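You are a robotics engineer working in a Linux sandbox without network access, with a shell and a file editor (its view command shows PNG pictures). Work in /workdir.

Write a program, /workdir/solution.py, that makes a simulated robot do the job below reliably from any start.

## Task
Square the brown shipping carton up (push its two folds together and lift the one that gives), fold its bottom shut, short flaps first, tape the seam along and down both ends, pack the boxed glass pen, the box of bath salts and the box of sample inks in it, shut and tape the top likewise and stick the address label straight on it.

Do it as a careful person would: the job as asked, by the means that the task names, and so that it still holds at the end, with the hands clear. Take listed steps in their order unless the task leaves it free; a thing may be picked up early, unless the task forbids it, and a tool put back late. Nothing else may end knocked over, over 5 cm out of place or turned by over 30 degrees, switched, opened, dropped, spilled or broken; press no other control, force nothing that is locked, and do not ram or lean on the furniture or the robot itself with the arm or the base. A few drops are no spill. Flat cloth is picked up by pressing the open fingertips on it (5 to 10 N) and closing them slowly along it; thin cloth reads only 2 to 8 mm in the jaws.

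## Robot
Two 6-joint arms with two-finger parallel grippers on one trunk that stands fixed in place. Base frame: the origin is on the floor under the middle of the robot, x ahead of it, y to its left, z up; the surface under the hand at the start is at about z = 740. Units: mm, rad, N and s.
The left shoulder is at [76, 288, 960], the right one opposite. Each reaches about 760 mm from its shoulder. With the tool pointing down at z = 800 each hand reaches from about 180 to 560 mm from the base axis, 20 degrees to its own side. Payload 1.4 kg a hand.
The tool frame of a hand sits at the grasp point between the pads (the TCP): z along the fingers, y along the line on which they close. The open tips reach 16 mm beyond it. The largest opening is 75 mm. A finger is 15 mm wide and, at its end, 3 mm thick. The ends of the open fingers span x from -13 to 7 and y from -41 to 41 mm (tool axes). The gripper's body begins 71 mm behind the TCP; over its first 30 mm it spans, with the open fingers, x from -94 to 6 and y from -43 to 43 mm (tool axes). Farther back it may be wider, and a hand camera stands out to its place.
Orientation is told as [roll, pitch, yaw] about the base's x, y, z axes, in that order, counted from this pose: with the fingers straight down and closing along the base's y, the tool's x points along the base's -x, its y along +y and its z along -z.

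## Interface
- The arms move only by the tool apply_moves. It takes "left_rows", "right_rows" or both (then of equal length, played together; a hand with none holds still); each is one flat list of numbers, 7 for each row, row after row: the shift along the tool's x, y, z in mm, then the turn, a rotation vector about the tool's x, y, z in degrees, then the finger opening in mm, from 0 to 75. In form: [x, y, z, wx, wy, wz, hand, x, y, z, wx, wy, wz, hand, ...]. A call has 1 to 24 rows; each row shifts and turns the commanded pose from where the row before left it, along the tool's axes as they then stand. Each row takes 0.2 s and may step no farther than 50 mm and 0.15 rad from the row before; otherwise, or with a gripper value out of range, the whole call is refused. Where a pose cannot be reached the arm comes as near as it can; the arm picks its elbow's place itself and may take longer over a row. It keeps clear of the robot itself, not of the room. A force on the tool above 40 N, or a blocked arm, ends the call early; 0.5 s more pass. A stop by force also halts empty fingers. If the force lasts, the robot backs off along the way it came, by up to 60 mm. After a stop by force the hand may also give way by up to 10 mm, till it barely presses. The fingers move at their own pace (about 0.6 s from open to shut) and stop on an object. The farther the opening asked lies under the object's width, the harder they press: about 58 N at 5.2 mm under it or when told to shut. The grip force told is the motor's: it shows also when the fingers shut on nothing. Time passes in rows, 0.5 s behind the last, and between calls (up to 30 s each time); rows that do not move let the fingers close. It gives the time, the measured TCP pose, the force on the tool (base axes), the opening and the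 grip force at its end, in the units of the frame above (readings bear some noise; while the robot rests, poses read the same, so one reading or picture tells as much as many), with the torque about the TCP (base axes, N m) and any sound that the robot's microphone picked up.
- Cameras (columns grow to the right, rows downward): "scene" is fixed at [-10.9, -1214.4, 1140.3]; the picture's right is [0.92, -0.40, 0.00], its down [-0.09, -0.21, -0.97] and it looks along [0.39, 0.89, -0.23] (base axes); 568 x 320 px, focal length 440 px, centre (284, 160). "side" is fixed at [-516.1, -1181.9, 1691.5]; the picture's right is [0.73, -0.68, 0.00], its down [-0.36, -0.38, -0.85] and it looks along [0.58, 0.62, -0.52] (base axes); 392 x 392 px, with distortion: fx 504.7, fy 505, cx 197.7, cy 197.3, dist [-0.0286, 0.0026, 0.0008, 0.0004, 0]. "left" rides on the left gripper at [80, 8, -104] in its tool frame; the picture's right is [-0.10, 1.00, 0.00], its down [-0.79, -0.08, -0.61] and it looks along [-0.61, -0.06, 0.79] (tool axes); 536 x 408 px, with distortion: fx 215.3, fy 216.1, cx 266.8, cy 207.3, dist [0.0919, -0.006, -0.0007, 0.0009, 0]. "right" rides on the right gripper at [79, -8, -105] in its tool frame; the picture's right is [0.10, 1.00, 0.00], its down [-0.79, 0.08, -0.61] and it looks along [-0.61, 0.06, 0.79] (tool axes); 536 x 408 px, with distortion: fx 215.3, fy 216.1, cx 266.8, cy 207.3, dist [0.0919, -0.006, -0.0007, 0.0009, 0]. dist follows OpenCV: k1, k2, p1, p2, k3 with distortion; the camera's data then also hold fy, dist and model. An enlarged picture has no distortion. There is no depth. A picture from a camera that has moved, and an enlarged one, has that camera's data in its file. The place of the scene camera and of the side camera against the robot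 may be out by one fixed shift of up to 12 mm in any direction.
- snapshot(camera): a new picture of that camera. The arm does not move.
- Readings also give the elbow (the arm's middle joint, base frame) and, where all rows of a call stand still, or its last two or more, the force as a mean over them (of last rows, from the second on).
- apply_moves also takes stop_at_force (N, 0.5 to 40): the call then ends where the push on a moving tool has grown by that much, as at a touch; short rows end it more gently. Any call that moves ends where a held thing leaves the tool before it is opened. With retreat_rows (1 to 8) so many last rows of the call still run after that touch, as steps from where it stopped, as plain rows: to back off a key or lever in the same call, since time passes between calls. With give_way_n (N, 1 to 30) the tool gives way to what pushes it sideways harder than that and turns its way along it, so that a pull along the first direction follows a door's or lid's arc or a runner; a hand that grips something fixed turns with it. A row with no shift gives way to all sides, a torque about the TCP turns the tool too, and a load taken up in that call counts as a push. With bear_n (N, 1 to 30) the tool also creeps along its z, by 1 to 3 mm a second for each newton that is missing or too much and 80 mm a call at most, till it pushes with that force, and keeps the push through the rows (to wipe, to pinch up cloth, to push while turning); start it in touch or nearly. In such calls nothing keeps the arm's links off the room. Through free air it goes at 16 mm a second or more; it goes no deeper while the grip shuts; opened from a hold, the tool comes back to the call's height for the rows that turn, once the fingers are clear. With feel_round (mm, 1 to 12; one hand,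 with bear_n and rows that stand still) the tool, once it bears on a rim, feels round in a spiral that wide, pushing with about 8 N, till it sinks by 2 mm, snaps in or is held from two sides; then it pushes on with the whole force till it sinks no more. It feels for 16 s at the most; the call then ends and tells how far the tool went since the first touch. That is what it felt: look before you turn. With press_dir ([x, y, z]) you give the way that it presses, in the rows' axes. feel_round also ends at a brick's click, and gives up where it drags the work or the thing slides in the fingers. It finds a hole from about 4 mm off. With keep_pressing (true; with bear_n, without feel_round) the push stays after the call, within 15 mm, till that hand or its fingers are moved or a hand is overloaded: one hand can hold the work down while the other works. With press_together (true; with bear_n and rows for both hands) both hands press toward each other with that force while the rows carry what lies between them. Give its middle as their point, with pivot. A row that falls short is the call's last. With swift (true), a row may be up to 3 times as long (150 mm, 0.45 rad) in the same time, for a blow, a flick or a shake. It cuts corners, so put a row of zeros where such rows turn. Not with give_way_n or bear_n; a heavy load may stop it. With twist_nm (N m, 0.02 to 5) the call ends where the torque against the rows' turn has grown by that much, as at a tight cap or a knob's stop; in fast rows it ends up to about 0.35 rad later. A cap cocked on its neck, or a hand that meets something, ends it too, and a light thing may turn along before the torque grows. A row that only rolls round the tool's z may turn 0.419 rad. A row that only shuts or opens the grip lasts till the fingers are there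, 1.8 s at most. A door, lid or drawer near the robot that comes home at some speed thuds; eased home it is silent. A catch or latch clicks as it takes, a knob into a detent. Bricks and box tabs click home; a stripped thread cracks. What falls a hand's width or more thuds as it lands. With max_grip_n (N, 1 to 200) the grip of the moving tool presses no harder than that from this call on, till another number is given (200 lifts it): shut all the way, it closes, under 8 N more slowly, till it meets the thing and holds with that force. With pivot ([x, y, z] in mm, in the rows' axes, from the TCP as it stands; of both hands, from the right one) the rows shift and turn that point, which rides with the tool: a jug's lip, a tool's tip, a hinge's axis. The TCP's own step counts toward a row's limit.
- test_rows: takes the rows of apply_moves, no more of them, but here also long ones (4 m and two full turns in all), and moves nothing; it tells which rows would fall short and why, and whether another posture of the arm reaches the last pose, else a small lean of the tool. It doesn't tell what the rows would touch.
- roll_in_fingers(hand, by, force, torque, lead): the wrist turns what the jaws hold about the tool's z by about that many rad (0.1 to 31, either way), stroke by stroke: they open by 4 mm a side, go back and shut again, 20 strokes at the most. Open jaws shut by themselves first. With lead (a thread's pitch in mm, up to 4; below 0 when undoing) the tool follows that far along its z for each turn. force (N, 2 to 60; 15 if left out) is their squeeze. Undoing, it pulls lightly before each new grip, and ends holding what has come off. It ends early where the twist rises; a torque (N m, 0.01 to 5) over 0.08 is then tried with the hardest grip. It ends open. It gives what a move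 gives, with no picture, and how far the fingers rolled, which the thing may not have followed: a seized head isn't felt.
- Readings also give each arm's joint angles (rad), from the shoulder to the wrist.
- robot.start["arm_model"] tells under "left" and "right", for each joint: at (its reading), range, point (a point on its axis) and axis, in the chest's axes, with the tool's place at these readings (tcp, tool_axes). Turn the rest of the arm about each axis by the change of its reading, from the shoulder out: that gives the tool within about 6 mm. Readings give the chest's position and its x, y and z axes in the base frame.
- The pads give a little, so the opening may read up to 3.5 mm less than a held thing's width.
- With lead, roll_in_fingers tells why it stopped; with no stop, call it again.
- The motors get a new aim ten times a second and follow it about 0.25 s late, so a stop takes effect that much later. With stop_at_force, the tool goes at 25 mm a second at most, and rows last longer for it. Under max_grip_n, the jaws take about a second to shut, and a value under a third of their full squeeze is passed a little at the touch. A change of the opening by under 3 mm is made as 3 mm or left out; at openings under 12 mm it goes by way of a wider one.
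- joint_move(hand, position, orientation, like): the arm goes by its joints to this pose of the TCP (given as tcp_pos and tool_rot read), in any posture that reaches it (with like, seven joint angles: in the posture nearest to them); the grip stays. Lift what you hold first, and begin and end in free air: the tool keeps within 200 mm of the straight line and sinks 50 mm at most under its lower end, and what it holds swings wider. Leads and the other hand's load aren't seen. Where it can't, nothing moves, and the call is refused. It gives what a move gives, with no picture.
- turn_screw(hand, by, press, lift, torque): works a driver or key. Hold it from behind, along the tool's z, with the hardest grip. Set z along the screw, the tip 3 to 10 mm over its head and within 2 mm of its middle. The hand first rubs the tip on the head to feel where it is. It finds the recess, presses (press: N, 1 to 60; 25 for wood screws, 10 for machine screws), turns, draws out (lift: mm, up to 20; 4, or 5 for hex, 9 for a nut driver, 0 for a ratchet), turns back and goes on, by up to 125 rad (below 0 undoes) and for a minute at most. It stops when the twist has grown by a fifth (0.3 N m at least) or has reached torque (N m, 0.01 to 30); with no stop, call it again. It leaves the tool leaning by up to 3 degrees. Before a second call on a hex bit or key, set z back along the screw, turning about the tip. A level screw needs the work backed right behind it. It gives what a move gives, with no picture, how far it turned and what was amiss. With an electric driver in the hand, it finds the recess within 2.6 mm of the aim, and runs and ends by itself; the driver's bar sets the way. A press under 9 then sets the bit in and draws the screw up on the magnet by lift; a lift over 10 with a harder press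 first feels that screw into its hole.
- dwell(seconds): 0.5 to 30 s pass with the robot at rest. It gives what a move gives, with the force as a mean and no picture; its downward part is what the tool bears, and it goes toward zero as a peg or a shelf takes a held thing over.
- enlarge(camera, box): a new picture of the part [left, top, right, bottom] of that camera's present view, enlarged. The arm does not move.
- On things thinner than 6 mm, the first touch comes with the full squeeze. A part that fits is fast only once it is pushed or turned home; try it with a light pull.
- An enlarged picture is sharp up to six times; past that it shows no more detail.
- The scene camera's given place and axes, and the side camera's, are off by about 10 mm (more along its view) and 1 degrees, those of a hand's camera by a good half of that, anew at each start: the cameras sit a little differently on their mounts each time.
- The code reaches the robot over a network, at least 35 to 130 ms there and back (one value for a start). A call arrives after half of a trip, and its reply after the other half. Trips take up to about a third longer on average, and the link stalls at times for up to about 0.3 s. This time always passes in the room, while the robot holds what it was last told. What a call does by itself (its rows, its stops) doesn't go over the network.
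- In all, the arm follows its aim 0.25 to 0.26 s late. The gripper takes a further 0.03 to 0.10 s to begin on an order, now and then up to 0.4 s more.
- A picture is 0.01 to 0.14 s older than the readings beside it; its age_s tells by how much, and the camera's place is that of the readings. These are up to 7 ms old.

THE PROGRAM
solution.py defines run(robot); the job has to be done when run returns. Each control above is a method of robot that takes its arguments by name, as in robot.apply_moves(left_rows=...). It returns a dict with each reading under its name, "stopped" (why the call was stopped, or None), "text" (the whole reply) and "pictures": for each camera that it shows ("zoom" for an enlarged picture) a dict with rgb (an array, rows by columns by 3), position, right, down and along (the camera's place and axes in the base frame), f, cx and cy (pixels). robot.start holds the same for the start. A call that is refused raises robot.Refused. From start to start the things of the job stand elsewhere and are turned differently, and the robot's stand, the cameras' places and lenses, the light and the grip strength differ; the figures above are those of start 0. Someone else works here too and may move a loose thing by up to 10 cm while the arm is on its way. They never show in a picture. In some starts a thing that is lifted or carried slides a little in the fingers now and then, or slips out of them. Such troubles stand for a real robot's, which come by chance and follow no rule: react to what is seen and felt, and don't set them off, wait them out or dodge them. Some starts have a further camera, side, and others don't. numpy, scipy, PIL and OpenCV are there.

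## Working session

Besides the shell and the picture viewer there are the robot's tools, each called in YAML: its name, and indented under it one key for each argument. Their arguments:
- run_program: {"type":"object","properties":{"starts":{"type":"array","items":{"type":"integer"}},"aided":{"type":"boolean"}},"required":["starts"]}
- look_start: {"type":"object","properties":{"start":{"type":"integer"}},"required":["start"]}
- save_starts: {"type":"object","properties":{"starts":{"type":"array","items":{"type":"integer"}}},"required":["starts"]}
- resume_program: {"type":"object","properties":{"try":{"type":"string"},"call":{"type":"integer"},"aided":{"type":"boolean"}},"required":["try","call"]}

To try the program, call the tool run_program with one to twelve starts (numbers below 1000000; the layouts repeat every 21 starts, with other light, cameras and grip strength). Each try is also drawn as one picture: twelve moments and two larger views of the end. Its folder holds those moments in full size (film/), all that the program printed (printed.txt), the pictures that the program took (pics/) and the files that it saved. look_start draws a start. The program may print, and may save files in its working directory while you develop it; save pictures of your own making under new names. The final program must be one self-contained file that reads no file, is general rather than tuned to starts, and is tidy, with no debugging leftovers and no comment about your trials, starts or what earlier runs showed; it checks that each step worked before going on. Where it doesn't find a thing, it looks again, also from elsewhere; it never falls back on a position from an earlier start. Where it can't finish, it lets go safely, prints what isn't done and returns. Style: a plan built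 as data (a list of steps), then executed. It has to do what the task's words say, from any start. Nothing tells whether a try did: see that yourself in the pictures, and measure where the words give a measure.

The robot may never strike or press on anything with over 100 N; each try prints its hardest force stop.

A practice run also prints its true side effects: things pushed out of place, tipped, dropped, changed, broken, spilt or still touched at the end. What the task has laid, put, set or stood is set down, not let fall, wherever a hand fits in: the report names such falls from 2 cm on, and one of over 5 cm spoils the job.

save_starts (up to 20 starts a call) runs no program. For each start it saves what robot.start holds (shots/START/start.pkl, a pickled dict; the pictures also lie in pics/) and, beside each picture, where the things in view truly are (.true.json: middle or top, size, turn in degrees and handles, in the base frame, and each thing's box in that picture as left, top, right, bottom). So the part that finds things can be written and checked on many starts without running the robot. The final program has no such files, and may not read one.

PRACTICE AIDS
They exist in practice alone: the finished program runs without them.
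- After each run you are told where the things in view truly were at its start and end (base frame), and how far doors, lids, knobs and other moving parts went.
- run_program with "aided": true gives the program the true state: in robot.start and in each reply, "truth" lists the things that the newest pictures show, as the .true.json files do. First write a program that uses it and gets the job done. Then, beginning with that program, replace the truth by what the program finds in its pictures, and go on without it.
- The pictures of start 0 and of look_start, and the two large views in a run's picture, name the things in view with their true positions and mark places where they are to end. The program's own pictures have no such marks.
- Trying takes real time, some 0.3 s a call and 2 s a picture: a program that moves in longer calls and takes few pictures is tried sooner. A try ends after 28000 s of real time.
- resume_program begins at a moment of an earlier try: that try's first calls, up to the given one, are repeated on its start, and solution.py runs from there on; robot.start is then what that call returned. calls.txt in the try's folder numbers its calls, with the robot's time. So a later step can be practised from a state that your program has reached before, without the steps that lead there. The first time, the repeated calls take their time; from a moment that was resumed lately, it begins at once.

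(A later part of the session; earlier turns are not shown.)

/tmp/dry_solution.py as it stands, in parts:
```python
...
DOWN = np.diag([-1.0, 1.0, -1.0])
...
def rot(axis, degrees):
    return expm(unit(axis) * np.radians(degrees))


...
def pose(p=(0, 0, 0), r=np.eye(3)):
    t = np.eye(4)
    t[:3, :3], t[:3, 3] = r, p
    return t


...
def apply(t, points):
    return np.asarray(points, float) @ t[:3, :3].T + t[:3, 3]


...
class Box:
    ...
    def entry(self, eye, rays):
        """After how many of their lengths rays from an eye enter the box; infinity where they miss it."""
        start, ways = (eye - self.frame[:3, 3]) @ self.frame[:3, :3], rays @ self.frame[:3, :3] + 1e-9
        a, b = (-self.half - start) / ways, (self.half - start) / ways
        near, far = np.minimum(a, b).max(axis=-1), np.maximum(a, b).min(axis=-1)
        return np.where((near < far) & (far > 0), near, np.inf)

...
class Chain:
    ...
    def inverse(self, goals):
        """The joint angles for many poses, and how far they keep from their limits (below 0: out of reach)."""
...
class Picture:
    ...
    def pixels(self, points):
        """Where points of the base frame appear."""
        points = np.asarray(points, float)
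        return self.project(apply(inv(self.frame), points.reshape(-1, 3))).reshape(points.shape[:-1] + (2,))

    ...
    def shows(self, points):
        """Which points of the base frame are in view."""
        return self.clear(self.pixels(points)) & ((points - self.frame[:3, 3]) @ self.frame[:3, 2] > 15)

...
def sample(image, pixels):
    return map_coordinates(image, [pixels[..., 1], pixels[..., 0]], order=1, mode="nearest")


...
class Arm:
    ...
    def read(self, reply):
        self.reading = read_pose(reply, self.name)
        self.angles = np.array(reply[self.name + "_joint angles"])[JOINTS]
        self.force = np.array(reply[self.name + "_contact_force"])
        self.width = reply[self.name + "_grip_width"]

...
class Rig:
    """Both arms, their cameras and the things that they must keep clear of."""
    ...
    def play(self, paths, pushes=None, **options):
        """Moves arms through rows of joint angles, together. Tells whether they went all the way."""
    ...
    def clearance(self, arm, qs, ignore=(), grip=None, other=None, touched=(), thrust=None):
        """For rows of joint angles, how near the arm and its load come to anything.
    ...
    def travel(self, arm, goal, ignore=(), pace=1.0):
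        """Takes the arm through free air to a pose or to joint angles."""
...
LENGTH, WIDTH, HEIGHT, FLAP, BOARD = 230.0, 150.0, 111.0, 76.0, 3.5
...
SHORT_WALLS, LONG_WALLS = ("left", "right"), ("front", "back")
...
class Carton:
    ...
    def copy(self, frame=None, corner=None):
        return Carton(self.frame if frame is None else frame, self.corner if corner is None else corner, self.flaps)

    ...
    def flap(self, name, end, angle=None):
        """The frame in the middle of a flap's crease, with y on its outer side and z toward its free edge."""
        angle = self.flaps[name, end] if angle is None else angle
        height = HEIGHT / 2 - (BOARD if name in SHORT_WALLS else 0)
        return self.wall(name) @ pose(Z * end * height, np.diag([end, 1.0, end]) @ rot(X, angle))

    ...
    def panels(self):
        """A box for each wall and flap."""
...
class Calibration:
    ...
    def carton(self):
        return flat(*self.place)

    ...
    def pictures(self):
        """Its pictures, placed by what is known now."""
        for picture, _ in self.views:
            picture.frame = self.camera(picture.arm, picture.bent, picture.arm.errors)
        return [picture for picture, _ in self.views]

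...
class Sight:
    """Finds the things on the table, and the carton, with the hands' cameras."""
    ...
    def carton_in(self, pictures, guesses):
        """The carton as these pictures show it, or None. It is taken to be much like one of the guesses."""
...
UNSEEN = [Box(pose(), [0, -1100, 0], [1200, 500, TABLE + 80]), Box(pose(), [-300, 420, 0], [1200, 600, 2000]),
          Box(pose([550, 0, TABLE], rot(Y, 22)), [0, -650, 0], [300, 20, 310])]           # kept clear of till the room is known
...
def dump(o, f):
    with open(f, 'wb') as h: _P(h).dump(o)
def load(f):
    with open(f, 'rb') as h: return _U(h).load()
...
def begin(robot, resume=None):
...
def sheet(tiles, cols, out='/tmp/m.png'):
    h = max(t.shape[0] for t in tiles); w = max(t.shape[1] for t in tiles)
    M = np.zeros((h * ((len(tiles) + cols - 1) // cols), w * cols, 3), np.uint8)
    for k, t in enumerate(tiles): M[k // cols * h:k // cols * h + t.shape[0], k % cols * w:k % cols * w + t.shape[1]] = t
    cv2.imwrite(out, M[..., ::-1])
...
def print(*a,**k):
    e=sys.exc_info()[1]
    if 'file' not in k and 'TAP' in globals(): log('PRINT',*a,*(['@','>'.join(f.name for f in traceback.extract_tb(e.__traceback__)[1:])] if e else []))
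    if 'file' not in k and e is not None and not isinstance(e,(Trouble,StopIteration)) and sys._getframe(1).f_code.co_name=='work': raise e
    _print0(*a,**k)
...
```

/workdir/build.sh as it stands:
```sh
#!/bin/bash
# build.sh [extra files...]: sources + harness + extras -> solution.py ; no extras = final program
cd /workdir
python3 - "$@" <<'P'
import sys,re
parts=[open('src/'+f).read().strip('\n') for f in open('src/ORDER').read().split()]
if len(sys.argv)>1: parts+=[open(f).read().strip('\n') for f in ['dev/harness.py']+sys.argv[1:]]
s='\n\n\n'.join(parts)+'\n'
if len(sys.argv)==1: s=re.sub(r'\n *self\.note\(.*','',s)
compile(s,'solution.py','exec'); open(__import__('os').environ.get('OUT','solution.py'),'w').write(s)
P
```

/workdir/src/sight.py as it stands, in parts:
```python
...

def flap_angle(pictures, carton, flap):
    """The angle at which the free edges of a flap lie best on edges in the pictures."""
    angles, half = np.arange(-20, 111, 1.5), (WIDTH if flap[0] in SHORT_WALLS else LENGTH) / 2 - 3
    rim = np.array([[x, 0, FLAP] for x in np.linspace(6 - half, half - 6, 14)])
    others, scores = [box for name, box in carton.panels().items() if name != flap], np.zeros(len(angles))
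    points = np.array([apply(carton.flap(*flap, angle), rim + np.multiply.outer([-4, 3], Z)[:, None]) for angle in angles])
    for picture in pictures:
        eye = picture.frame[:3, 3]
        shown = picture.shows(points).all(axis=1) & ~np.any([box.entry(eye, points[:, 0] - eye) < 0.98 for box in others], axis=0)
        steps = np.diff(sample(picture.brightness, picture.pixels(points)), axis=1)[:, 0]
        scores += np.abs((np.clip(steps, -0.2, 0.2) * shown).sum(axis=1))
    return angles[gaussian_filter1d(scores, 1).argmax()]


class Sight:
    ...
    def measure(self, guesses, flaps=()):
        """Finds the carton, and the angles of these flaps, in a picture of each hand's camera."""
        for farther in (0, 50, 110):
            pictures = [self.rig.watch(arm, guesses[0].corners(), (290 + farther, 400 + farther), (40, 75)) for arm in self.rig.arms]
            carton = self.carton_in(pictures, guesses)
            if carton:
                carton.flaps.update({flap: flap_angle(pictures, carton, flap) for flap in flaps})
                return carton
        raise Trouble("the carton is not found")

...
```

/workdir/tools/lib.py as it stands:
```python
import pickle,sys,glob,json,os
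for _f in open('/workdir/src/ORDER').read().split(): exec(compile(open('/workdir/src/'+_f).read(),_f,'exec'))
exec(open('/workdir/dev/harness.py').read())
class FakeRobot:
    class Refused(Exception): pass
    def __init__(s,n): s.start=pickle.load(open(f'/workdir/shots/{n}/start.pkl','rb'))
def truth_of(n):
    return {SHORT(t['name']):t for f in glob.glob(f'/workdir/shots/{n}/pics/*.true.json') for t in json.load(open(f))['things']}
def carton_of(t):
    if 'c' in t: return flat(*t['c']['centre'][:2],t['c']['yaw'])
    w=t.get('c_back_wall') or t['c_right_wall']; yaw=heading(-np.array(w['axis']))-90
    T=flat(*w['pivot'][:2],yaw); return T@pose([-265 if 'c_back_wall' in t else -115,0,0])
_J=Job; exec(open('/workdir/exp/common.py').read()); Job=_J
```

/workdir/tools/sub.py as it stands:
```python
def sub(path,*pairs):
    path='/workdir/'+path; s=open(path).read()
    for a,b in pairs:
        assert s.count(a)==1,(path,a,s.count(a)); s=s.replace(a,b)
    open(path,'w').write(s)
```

```bash
cd /workdir; cat src/fit.py; cat > tools/flapcases.py <<'E'
exec(open('/workdir/tools/lib.py').read())
def cases(kind,pat='*'):
    for f in sorted(glob.glob(f'/workdir/runs/{pat}/cases/*_{kind}.pkl')):
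        try:
            c=load(f); d=f.split('/cases')[0]; c['pics']=[load(f'{d}/looks/{n:04d}.pkl') for n in c['looks']]; c['f']=f[14:]; yield c
        except Exception as e: pass
E
cat > /tmp/a.py <<'E'
exec(open('/workdir/tools/flapcases.py').read())
tiles=[]
for c in cases('carton','076_start[57]'):
    if c['flaps'] and c['flaps'][0][0]=='front' or c['flaps'] and c['flaps'][0][0]=='back':
        if c['found'] is None: continue
        print(c['f'],[(round(c['found'].flaps[k]),round(c['true'].flaps[k])) for k in c['flaps']])
        if len(tiles)<4:
          for p in c['pics']:
            im=p.rgb.astype(np.uint8).copy()
            tiles.append(im)
sheet(tiles,2)
E
python3 /tmp/a.py
```

```text
def solve(residuals, x, sigma, centre=None, scale=1.0, rounds=6):
    """Robust least squares with a Gaussian prior. Gives the solution and its covariance."""
    x, sigma = np.array(x, float), np.asarray(sigma, float)
    centre = np.zeros(len(x)) if centre is None else np.asarray(centre, float)
    steps = np.diag(np.minimum(sigma, 1.0) * 1e-3)
    for _ in range(rounds):
        r = residuals(x)
        jac = np.column_stack([(residuals(x + s) - r) / s.max() for s in steps])
        step = np.zeros(len(x))
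        for _ in range(5):
            weight = 1 / (1 + ((r + jac @ step) / scale) ** 2) / scale ** 2 / 4
            normal = jac.T @ (jac * weight[:, None]) + np.diag(sigma ** -2.0)
            step = -np.linalg.solve(normal, jac.T @ (weight * r) + (x - centre) / sigma ** 2)
        x += step
        if np.abs(step).max() < 0.02:
            break
    return x, np.linalg.inv(normal)


def along(segments, spacing):
    """Evenly spread places on line segments, as segment numbers and fractions."""
    counts = np.maximum(2, np.linalg.norm(segments[:, 1] - segments[:, 0], axis=1) / spacing).astype(int)
    return np.repeat(np.arange(len(segments)), counts), np.concatenate([(np.arange(n) + 0.5) / n for n in counts])


class Edges:
    """Where the edges of a model are found in a picture.

    Segments are given in the camera's frame. With sign 1 the feature is higher on the right of a segment
    as the picture shows it, with -1 on its left, with 0 on either side. Of two edges, the one nearer to the aim
    is taken, which lies so many pixels to the right."""

    def __init__(self, picture, feature, segments, search, least, sign=1, spacing=5.0, hidden=None, aim=0):
        self.picture = picture
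        index, part = along(segments, spacing)
        a, b = segments[index, 0], segments[index, 1]
        points = a + part[:, None] * (b - a)
        pixels = picture.project(points)
        tangent = picture.project(points + 0.01 * (b - a)) - pixels
        tangent /= np.linalg.norm(tangent, axis=1, keepdims=True) + 1e-9
        normal = tangent[:, ::-1] * [-1, 1]
        seen = picture.inside(pixels, 4) & (points[:, 2] > 15) & picture.clear(pixels)
        if hidden is not None:
            seen &= ~hidden(points, index)
        offsets = np.arange(-search - 1.5, search + 1.6, 0.5)
        line = pixels[:, None] + offsets[None, :, None] * normal[:, None]
        profile = sum(sample(feature, line + k * tangent[:, None]) for k in (-1.2, 0, 1.2)) / 3
        slope = gaussian_filter1d(profile, 1.4, axis=1, order=1) * 2
        sign = np.broadcast_to(sign, len(segments))[index, None]
        slope = np.where(sign == 0, np.abs(slope), slope * sign)
        slope[~picture.clear(line)] = 0
        peak = (slope[:, 3:-3] >= slope[:, 2:-4]) & (slope[:, 3:-3] >= slope[:, 4:-2])
        score = np.minimum(slope[:, 3:-3], 4 * least) + 0.05 * slope[:, 3:-3]
        j = np.argmax(peak * score * (1 - 0.4 * np.abs(offsets[3:-3] - aim) / search), axis=1) + 3
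        k = np.arange(len(j))
        before, here, after = slope[k, j - 1], slope[k, j], slope[k, j + 1]
        shift = offsets[j] + 0.25 * np.clip((before - after) / np.minimum(before - 2 * here + after, -1e-6), -1, 1)
        found = seen & (here > least) & peak[k, j - 3]
        self.expected = np.bincount(index[seen], minlength=len(segments))
        self.index, self.part, self.normal = index[found], part[found], normal[found]
        self.pixels = (pixels + shift[:, None] * normal)[found]

    def residuals(self, segments):
        a, b = segments[self.index, 0], segments[self.index, 1]
        pixels = self.picture.project(a + self.part[:, None] * (b - a)) if len(a) else self.pixels
        return ((pixels - self.pixels) * self.normal).sum(axis=1)

    def support(self, segments, within=1.0):
        """For each segment, how many of its places lie on an edge."""
        return np.bincount(self.index[np.abs(self.residuals(segments)) < within], minlength=len(self.expected))


def chain_of(points):
    points = np.asarray(points, float)
    return np.stack([points[:-1], points[1:]], axis=1)


Fit = namedtuple("Fit", "x share count spread")


class Outline:
    """The outer outline of a group of boxes as a picture shows it, with the boxes on its right.

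    Parts of it that lie behind the other boxes, or within so many pixels of another part, are left out."""

    def __init__(self, picture, boxes, others=(), apart=2.0):
        self.picture, self.boxes, self.others, self.apart = picture, boxes, others, apart
        self.eye, shared = picture.frame[:3, 3], np.equal(*SIGNS[BOX_EDGES.T])
        picks = []
        for k, box in enumerate(boxes):
            facing = SIGNS[BOX_EDGES[:, 0]] * apply(inv(box.frame), self.eye) > box.half
            rim = BOX_EDGES[(facing & shared).sum(axis=1) == 1]
            a, b = (box.corners() - self.eye)[rim.T]
            picks.append(8 * k + np.where((np.cross(a, b) @ (box.frame[:3, 3] - self.eye) > 0)[:, None], rim, rim[:, ::-1]))
        self.picks = np.vstack(picks)
        self.segments = self.moved(np.vstack([box.corners() for box in boxes]))
        self.outward = unit(np.cross(self.segments[:, 1], self.segments[:, 0]))

    def moved(self, corners):
        """Its segments in the camera's frame, for other places of the boxes' corners."""
        return apply(inv(self.picture.frame), corners[self.picks])

    def hidden(self, points, index):
        pixel = self.outward[index] * np.linalg.norm(points, axis=1, keepdims=True) / self.picture.focal[0]
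        rays = (points + np.multiply.outer([0.5, self.apart], pixel)) @ self.picture.frame[:3, :3].T
        return np.any([np.isfinite(box.entry(self.eye, rays)) for box in self.boxes]
                      + [box.entry(self.eye, rays) < 1 for box in self.others], axis=(0, 1))

    def flanks(self, offset, spacing):
        """Points of the base frame so many mm inside and outside of the outline."""
        index, part = along(self.segments, spacing)
        points = self.segments[index, 0] + part[:, None] * (self.segments[index, 1] - self.segments[index, 0])
        keep = ~self.hidden(points, index)
        return apply(self.picture.frame, points[keep] + np.multiply.outer([-offset, offset], self.outward[index[keep]]))


def sweep(pictures, colour, shape, frames, reach, step, plane=(X, Y)):
    """The frame at which a shape's outline fits a colour best, among these and their shifts in a plane."""
    grid = np.arange(-reach, reach + 0.1, step)
    shifts = np.stack(np.meshgrid(grid, grid), axis=-1).reshape(-1, 2) @ np.array(plane)
    scores = np.zeros((len(frames), len(shifts)))
    for picture in pictures:
        like = cv2.GaussianBlur(picture.like(colour), (0, 0), 1.5)
        for k, frame in enumerate(frames):
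            boxes = shape(frame)
            spacing = np.clip(max(box.half.max() for box in boxes) / 5, 8, 30)
            points = Outline(picture, boxes).flanks(0.7 * step, spacing)[:, None] + shifts[:, None]
            pixels = picture.pixels(points)
            u, v = np.moveaxis(np.clip(pixels.round().astype(int), 0, [picture.width - 1, picture.height - 1]), -1, 0)
            scores[k] += (np.subtract(*like[v, u]) * picture.clear(pixels).all(axis=0)).sum(axis=1)
    k, shift = np.unravel_index(scores.argmax(), scores.shape)
    return shifted(frames[k], shifts[shift])


def fit_outline(pictures, colour, shape, spread, others=(), searches=(9, 5, 3)):
    """Lays the outline of shape(x) on the edges of a colour. x is expected near 0, within its spread."""
    x = np.zeros(len(spread))
    for search in searches:
        outlines = [Outline(picture, shape(x), others, search) for picture in pictures]
        found = [Edges(o.picture, o.picture.like(colour), o.segments, search, 0.06, hidden=o.hidden) for o in outlines]

        def residuals(x):
            corners = np.vstack([box.corners() for box in shape(x)])
            return np.concatenate([edges.residuals(outline.moved(corners)) for outline, edges in zip(outlines, found)])
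        x, covariance = solve(residuals, x, spread, scale=search / 3, rounds=3)
    count = (np.abs(residuals(x)) < 2.5).sum()
    return Fit(x, count / max(sum(edges.expected.sum() for edges in found), 1), count, np.sqrt(np.diag(covariance)))
076_start5/cases/0342_carton.pkl [(56, 53), (72, 53)]
076_start7/cases/0344_carton.pkl [(79, 53), (76, 53)]
076_start7/cases/0756_carton.pkl [(49, 53), (52, 53)]
```

View /tmp/m.png

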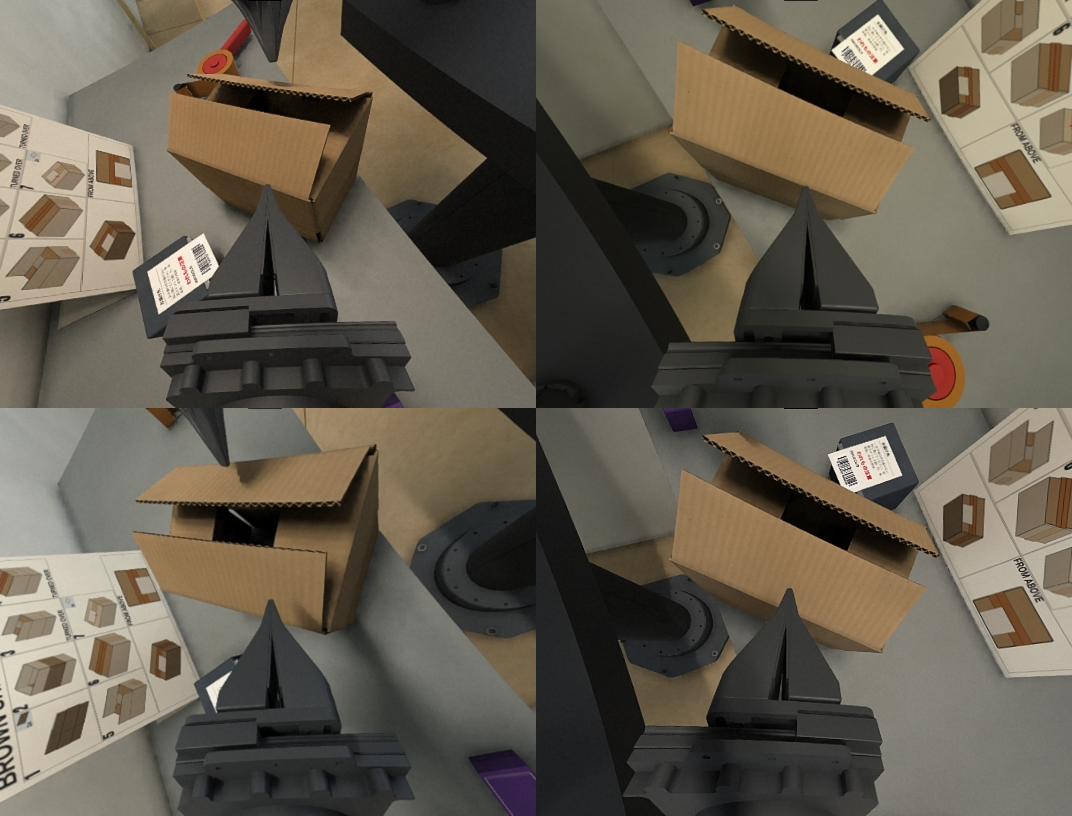

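```bash
cd /workdir; cat > /tmp/a.py <<'E'
exec(open('/workdir/tools/flapcases.py').read())
def fa(pictures, carton, flap, prior, w):
    angles, half = np.arange(-20, 111, 1.5), (WIDTH if flap[0] in SHORT_WALLS else LENGTH) / 2 - 3
    rims = [(np.array([[x, 0, FLAP] for x in np.linspace(6 - half, half - 6, 14)]), Z)]
    rims += [(np.array([[side * half, 0, z] for z in np.linspace(35, FLAP - 4, w)]), side * X) for side in (-1, 1) if w]
    others, scores = [box for name, box in carton.panels().items() if name != flap], np.zeros(len(angles))
    for (rim, outward), picture in product(rims, pictures):
        points = np.array([apply(carton.flap(*flap, angle), rim + np.multiply.outer([-4, 3], outward)[:, None]) for angle in angles])
        eye = picture.frame[:3, 3]
        shown = picture.shows(points).all(axis=1) & ~np.any([box.entry(eye, points[:, 0] - eye) < 0.98 for box in others], axis=0)
        steps = np.diff(sample(picture.brightness, picture.pixels(points)), axis=1)[:, 0]
        scores += np.abs((np.clip(steps, -0.2, 0.2) * shown).sum(axis=1))
    return angles[(gaussian_filter1d(scores, 1)*(1+prior*np.exp(-((angles-carton.flaps[flap])/10)**2))).argmax()]
for c in cases('carton'):
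    if c['flaps'] and c['true'] is not None:
        s=Sight(None); s.rig=type('R',(),dict(besides=lambda self,*n:[b for k,v in c['others'].items() if k not in n for b in v]))()
        f=s.carton_in(c['pics'][-2:],c['guesses'])
        if f is None: print(c['f'],'none'); continue
        print(c['f'][:-11],*[f"| {c['true'].flaps[k]:.0f} fit {f.flaps[k]:.0f}: "+' '.join(f"{fa(c['pics'][-2:],f,k,p,w):.0f}" for p,w in ((0,0),(0,7),(.4,0),(.4,7))) for k in c['flaps']])
E
python3 /tmp/a.py
```

```text
074_start3/cases/0241 | 96 fit 89: 96 94 91 92 | 97 fit 89: 97 97 96 96
075_start3/cases/0300 | 51 fit 51: 49 50 49 50 | 53 fit 52: 52 52 52 52
075_start3/cases/0382 | 90 fit 90: 74 74 74 76 | 90 fit 90: 56 84 56 85
075_start3/cases/0644 | 90 fit 89: 88 88 88 88 | 89 fit 89: 88 86 88 88
075_start3/cases/0703 | 50 fit 50: 50 49 50 49 | 53 fit 52: 50 50 50 50
075_start3/cases/0784 | 90 fit 90: 73 73 73 73 | 90 fit 90: 43 62 43 62
076_start5/cases/0280 | 89 fit 89: 86 86 88 88 | 91 fit 89: 90 90 90 90
076_start5/cases/0342 | 53 fit 52: 56 52 52 52 | 53 fit 52: 72 72 54 54
076_start5/cases/0733 | 90 fit 89: 88 88 88 88 | 91 fit 89: 91 90 90 90
076_start6/cases/0241 | 89 fit 89: 88 88 88 88 | 88 fit 89: 88 88 88 88
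076_start6/cases/0305_carton.pkl none
076_start7/cases/0281 | 93 fit 0: 90 91 90 91 | 89 fit -0: 90 90 90 90
076_start7/cases/0344 | 53 fit 53: 79 80 79 52 | 53 fit 53: 76 54 54 54
076_start7/cases/0693 | 91 fit 89: 88 88 88 88 | 89 fit 89: 88 88 88 88
076_start7/cases/0756 | 53 fit 54: 49 54 49 54 | 53 fit 52: 52 52 52 52
```

```bash
cd /workdir; python3 - <<'E'
exec(open('/workdir/tools/sub.py').read())
sub('src/sight.py',('''def flap_angle(pictures, carton, flap):
    """The angle at which the free edges of a flap lie best on edges in the pictures."""''','''def flap_angle(pictures, carton, flap, expected):
    """The angle at which the free edges of a flap lie best on edges in the pictures."""'''),
('''    rim = np.array([[x, 0, FLAP] for x in np.linspace(6 - half, half - 6, 14)])
''','''    rims = [(np.linspace([6 - half, 0, FLAP], [half - 6, 0, FLAP], 14), Z)]
    rims += [(np.linspace([side * half, 0, 35], [side * half, 0, FLAP - 4], 7), side * X) for side in (-1, 1)]
'''),
('''    points = np.array([apply(carton.flap(*flap, angle), rim + np.multiply.outer([-4, 3], Z)[:, None]) for angle in angles])
    for picture in pictures:
''','''    for (rim, outward), picture in product(rims, pictures):
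        points = np.array([apply(carton.flap(*flap, angle), rim + np.multiply.outer([-4, 3], outward)[:, None]) for angle in angles])
'''),
("return angles[gaussian_filter1d(scores, 1).argmax()]","return angles[(gaussian_filter1d(scores, 1) * (1 + 0.4 * np.exp(-((angles - expected) / 10) ** 2))).argmax()]"),
("flap_angle(pictures, carton, flap) for flap in flaps","flap_angle(pictures, carton, flap, guesses[0].flaps[flap]) for flap in flaps"))
E
cat > exp/fr.py <<'E'
def run(robot):
    begin(robot); rig=Rig(TAP); rig.obstacles['unseen']=UNSEEN; rng=np.random.default_rng(1); out=[]
    for k in range(7):
        for arm in rig.arms:
            for _ in range(400):
                T=pose([rng.uniform(300,480),arm.side*rng.uniform(130,330),rng.uniform(900,1020)],rot(Z,rng.uniform(-60,60))@rot(X,rng.uniform(-50,50))@rot(Y,rng.uniform(-30,20))@DOWN)
                (q,),(sl,)=arm.chain.inverse(T)
                if sl>.15 and rig.clearance(arm,q)[0]>60: break
            rig.travel(arm,q); out.append((arm.name,k,'travel',arm.goal,arm.way,arm.goal-arm.q))
        s=rng.choice([-1,1],6)
        for d in (3,-3,1,-1,-1):
            rig.play({a:[a.goal+np.radians(d)*s*f for f in (.5,1)] for a in rig.arms})
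            for a in rig.arms: out.append((a.name,k,d,a.goal,a.way,a.goal-a.q))
    pickle.dump(out,open('fr.pkl','wb'))
E
./build.sh exp/fr.py
```

```text
(no output)
```

run_program:
  starts: [0,5,6]
  aided: true

```text
start 0: the program ran to its end; ended at 72 s after 49 calls; force stops 0; side effects: none; picture: runs/077_start0/film.png
truly, at the start (base frame, mm): brown shipping carton middle [401.0, -168.0, 742.0], turned -86.0 degrees; boxed glass pen middle [242.0, 63.0, 756.0], turned -83.0 degrees; brown shipping carton inside top [352.0, -172.0, 818.0], turned -86.0 degrees; box of bath salts middle [381.0, 147.0, 760.0], turned -46.0 degrees; box of sample inks middle [416.0, 22.0, 762.0], turned 27.0 degrees; address label middle [534.0, 62.0, 815.0], turned -78.0 degrees; brown shipping carton back bottom flap middle [319.0, -325.0, 751.0], turned to 0.0 degrees (shut 90.0, open 0.0); brown shipping carton back wall middle [413.0, -317.0, 751.0], turned to 178.0 degrees (shut 90.0, open 0.0); brown shipping carton front bottom flap middle [308.0, -175.0, 742.0], turned to 0.0 degrees (shut 90.0, open 0.0); brown shipping carton right bottom flap middle [326.0, -364.0, 744.0], turned to -0.0 degrees (shut 90.0, open 0.0); brown shipping carton left bottom flap middle [308.0, -135.0, 748.0], turned to 0.0 degrees (shut 90.0, open 0.0); brown shipping carton right wall middle [416.0, -357.0, 744.0], turned to 2.0 degrees (shut 90.0, open 0.0); brown shipping carton left wall middle [398.0, -128.0, 748.0], turned to 2.0 degrees (shut 90.0, open 0.0); brown shipping carton back top flap middle [506.0, -310.0, 751.0], turned to 0.0 degrees (shut 90.0, open 0.0); brown shipping carton front top flap middle [495.0, -161.0, 742.0], turned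 to 0.0 degrees (shut 90.0, open 0.0); brown shipping carton right top flap middle [506.0, -350.0, 744.0], turned to -0.0 degrees (shut 90.0, open 0.0)
truly, at the end (base frame, mm): brown shipping carton middle [401.0, -168.0, 742.0], turned -86.0 degrees; boxed glass pen middle [242.0, 63.0, 756.0], turned -83.0 degrees; brown shipping carton inside top [352.0, -172.0, 818.0], turned -86.0 degrees; box of bath salts middle [381.0, 147.0, 760.0], turned -46.0 degrees; box of sample inks middle [416.0, 22.0, 762.0], turned 27.0 degrees; address label middle [534.0, 62.0, 815.0], turned -78.0 degrees; brown shipping carton left bottom flap middle [308.0, -135.0, 748.0], turned to 0.0 degrees (shut 90.0, open 0.0); brown shipping carton front bottom flap middle [308.0, -175.0, 742.0], turned to 0.0 degrees (shut 90.0, open 0.0); label feeder middle [560.0, 68.0, 777.0], turned -78.0 degrees; brown shipping carton left wall middle [398.0, -128.0, 748.0], turned to 2.0 degrees (shut 90.0, open 0.0); brown shipping carton back bottom flap middle [319.0, -325.0, 751.0], turned to 0.0 degrees (shut 90.0, open 0.0); brown shipping carton back wall middle [413.0, -317.0, 751.0], turned to 178.0 degrees (shut 90.0, open 0.0); brown shipping carton left top flap middle [488.0, -121.0, 748.0], turned to 0.0 degrees (shut 90.0, open 0.0); brown shipping carton front top flap middle [495.0, -161.0, 742.0], turned to 0.0 degrees (shut 90.0, open 0.0); brown shipping carton right bottom flap middle [326.0, -364.0, 744.0], turned to -0.0 degrees (shut 90.0, open 0.0); brown shipping carton right wall middle [416.0, -357.0, 744.0], turned to 2.0 degrees (shut 90.0, open 0.0)
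truly, parts that move: brown shipping carton back bottom flap turns from 90 (shut) to 0 (open) degrees: 0 at the start, 0 to 0 on the way, 0 at the end; brown shipping carton back wall turns from 90 (shut) to 0 (open) degrees: 178 at the start, 178 to 178 on the way, 178 at the end; brown shipping carton front bottom flap turns from 90 (shut) to 0 (open) degrees: 0 at the start, 0 to 0 on the way, 0 at the end; brown shipping carton right bottom flap turns from 90 (shut) to 0 (open) degrees: -0 at the start, -0 to -0 on the way, -0 at the end; brown shipping carton left bottom flap turns from 90 (shut) to 0 (open) degrees: 0 at the start, 0 to 0 on the way, 0 at the end; brown shipping carton right wall turns from 90 (shut) to 0 (open) degrees: 2 at the start, 2 to 2 on the way, 2 at the end; brown shipping carton left wall turns from 90 (shut) to 0 (open) degrees: 2 at the start, 2 to 2 on the way, 2 at the end; brown shipping carton back top flap turns from 90 (shut) to 0 (open) degrees: 0 at the start, 0 to 0 on the way, 0 at the end

start 5: the program ran to its end; ended at 73 s after 49 calls; force stops 0; side effects: none; picture: runs/077_start5/film.png
truly, at the start (base frame, mm): brown shipping carton middle [441.0, -193.0, 742.0], turned -90.0 degrees; boxed glass pen middle [455.0, 187.0, 756.0], turned 81.0 degrees; brown shipping carton inside top [391.0, -193.0, 818.0], turned -90.0 degrees; box of bath salts middle [607.0, 89.0, 760.0], turned 140.0 degrees; box of sample inks middle [484.0, -17.0, 762.0], turned 144.0 degrees; address label middle [646.0, -72.0, 815.0], turned -80.0 degrees; brown shipping carton left bottom flap middle [351.0, -153.0, 748.0], turned to 0.0 degrees (shut 90.0, open 0.0); brown shipping carton front bottom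 flap middle [347.0, -193.0, 742.0], turned to 0.0 degrees (shut 90.0, open 0.0); brown shipping carton left wall middle [441.0, -153.0, 748.0], turned to 2.0 degrees (shut 90.0, open 0.0); brown shipping carton back bottom flap middle [346.0, -343.0, 751.0], turned to 0.0 degrees (shut 90.0, open 0.0); brown shipping carton back wall middle [440.0, -343.0, 751.0], turned to 178.0 degrees (shut 90.0, open 0.0); brown shipping carton right bottom flap middle [350.0, -383.0, 744.0], turned to -0.0 degrees (shut 90.0, open 0.0); brown shipping carton left top flap middle [531.0, -153.0, 748.0], turned to 0.0 degrees (shut 90.0, open 0.0); brown shipping carton front top flap middle [534.0, -194.0, 742.0], turned to 0.0 degrees (shut 90.0, open 0.0); brown shipping carton right wall middle [440.0, -383.0, 744.0], turned to 2.0 degrees (shut 90.0, open 0.0); brown shipping carton back top flap middle [534.0, -343.0, 751.0], turned to 0.0 degrees (shut 90.0, open 0.0)
truly, at the end (base frame, mm): brown shipping carton middle [441.0, -193.0, 742.0], turned -90.0 degrees; boxed glass pen middle [455.0, 187.0, 756.0], turned 81.0 degrees; brown shipping carton inside top [391.0, -193.0, 818.0], turned -90.0 degrees; box of bath salts middle [607.0, 89.0, 760.0], turned 140.0 degrees; box of sample inks middle [484.0, -17.0, 762.0], turned 144.0 degrees; address label middle [646.0, -72.0, 815.0], turned -80.0 degrees; brown shipping carton left bottom flap middle [351.0, -153.0, 748.0], turned to 0.0 degrees (shut 90.0, open 0.0); brown shipping carton front bottom flap middle [347.0, -193.0, 742.0], turned to 0.0 degrees (shut 90.0, open 0.0); brown shipping carton left wall middle [441.0, -153.0, 748.0], turned to 2.0 degrees (shut 90.0, open 0.0); brown shipping carton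 back bottom flap middle [346.0, -343.0, 751.0], turned to 0.0 degrees (shut 90.0, open 0.0); brown shipping carton back wall middle [440.0, -343.0, 751.0], turned to 178.0 degrees (shut 90.0, open 0.0); brown shipping carton left top flap middle [531.0, -153.0, 748.0], turned to 0.0 degrees (shut 90.0, open 0.0); brown shipping carton right bottom flap middle [350.0, -383.0, 744.0], turned to -0.0 degrees (shut 90.0, open 0.0); brown shipping carton front top flap middle [534.0, -194.0, 742.0], turned to 0.0 degrees (shut 90.0, open 0.0); brown shipping carton right wall middle [440.0, -383.0, 744.0], turned to 2.0 degrees (shut 90.0, open 0.0); brown shipping carton back top flap middle [534.0, -343.0, 751.0], turned to 0.0 degrees (shut 90.0, open 0.0)
truly, parts that move: brown shipping carton left bottom flap turns from 90 (shut) to 0 (open) degrees: 0 at the start, 0 to 0 on the way, 0 at the end; brown shipping carton front bottom flap turns from 90 (shut) to 0 (open) degrees: 0 at the start, 0 to 0 on the way, 0 at the end; brown shipping carton left wall turns from 90 (shut) to 0 (open) degrees: 2 at the start, 2 to 2 on the way, 2 at the end; brown shipping carton back bottom flap turns from 90 (shut) to 0 (open) degrees: 0 at the start, 0 to 0 on the way, 0 at the end; brown shipping carton back wall turns from 90 (shut) to 0 (open) degrees: 178 at the start, 178 to 178 on the way, 178 at the end; brown shipping carton right bottom flap turns from 90 (shut) to 0 (open) degrees: -0 at the start, -0 to -0 on the way, -0 at the end; brown shipping carton left top flap turns from 90 (shut) to 0 (open) degrees: 0 at the start, 0 to 0 on the way, 0 at the end; brown shipping carton front top flap turns from 90 (shut) to 0 (open) degrees: 0 at the start, 0 to 0 on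 the way, 0 at the end

start 6: the program ran to its end; ended at 75 s after 49 calls; force stops 0; side effects: none; picture: runs/077_start6/film.png
truly, at the start (base frame, mm): brown shipping carton middle [482.0, -117.0, 742.0], turned -86.0 degrees; boxed glass pen middle [393.0, 162.0, 756.0], turned -112.0 degrees; brown shipping carton inside top [432.0, -120.0, 818.0], turned -86.0 degrees; box of bath salts middle [511.0, 323.0, 760.0], turned -104.0 degrees; box of sample inks middle [547.0, 114.0, 762.0], turned -52.0 degrees; address label middle [663.0, 167.0, 815.0], turned -115.0 degrees; brown shipping carton left bottom flap middle [389.0, -83.0, 748.0], turned to 0.0 degrees (shut 90.0, open 0.0); brown shipping carton front bottom flap middle [388.0, -123.0, 742.0], turned to 0.0 degrees (shut 90.0, open 0.0); brown shipping carton left wall middle [479.0, -77.0, 748.0], turned to 2.0 degrees (shut 90.0, open 0.0); brown shipping carton back bottom flap middle [398.0, -273.0, 751.0], turned to 0.0 degrees (shut 90.0, open 0.0); brown shipping carton right bottom flap middle [405.0, -313.0, 744.0], turned to -0.0 degrees (shut 90.0, open 0.0); brown shipping carton back wall middle [492.0, -266.0, 751.0], turned to 178.0 degrees (shut 90.0, open 0.0); brown shipping carton left top flap middle [568.0, -71.0, 748.0], turned to 0.0 degrees (shut 90.0, open 0.0); label feeder middle [686.0, 156.0, 777.0], turned -115.0 degrees; brown shipping carton front top flap middle [575.0, -110.0, 742.0], turned to 0.0 degrees (shut 90.0, open 0.0); brown shipping carton right wall middle [495.0, -307.0, 744.0], turned to 2.0 degrees (shut 90.0, open 0.0)
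truly, at the end (base frame, mm): brown shipping carton middle [482.0, -117.0, 742.0], turned -86.0 degrees; boxed glass pen middle [393.0, 162.0, 756.0], turned -112.0 degrees; brown shipping carton inside top [432.0, -120.0, 818.0], turned -86.0 degrees; box of bath salts middle [511.0, 323.0, 760.0], turned -104.0 degrees; box of sample inks middle [547.0, 114.0, 762.0], turned -52.0 degrees; address label middle [663.0, 167.0, 815.0], turned -115.0 degrees; brown shipping carton front bottom flap middle [388.0, -123.0, 742.0], turned to 0.0 degrees (shut 90.0, open 0.0); brown shipping carton left bottom flap middle [389.0, -83.0, 748.0], turned to 0.0 degrees (shut 90.0, open 0.0); brown shipping carton back bottom flap middle [398.0, -273.0, 751.0], turned to 0.0 degrees (shut 90.0, open 0.0); brown shipping carton right bottom flap middle [405.0, -313.0, 744.0], turned to -0.0 degrees (shut 90.0, open 0.0); brown shipping carton left wall middle [479.0, -77.0, 748.0], turned to 2.0 degrees (shut 90.0, open 0.0); brown shipping carton back wall middle [492.0, -266.0, 751.0], turned to 178.0 degrees (shut 90.0, open 0.0); label feeder middle [686.0, 156.0, 777.0], turned -115.0 degrees; brown shipping carton right wall middle [495.0, -307.0, 744.0], turned to 2.0 degrees (shut 90.0, open 0.0); brown shipping carton front top flap middle [575.0, -110.0, 742.0], turned to 0.0 degrees (shut 90.0, open 0.0); brown shipping carton left top flap middle [568.0, -71.0, 748.0], turned to 0.0 degrees (shut 90.0, open 0.0)
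truly, parts that move: brown shipping carton left bottom flap turns from 90 (shut) to 0 (open) degrees: 0 at the start, 0 to 0 on the way, 0 at the end; brown shipping carton front bottom flap turns from 90 (shut) to 0 (open) degrees: 0 at the start, 0 to 0 on the way, 0 at the end; brown shipping carton left wall turns from 90 (shut) to 0 (open) degrees: 2 at the start, 2 to 2 on the way, 2 at the end; brown shipping carton back bottom flap turns from 90 (shut) to 0 (open) degrees: 0 at the start, 0 to 0 on the way, 0 at the end; brown shipping carton right bottom flap turns from 90 (shut) to 0 (open) degrees: -0 at the start, -0 to -0 on the way, -0 at the end; brown shipping carton back wall turns from 90 (shut) to 0 (open) degrees: 178 at the start, 178 to 178 on the way, 178 at the end; brown shipping carton left top flap turns from 90 (shut) to 0 (open) degrees: 0 at the start, 0 to 0 on the way, 0 at the end; brown shipping carton front top flap turns from 90 (shut) to 0 (open) degrees: 0 at the start, 0 to 0 on the way, 0 at the end
```

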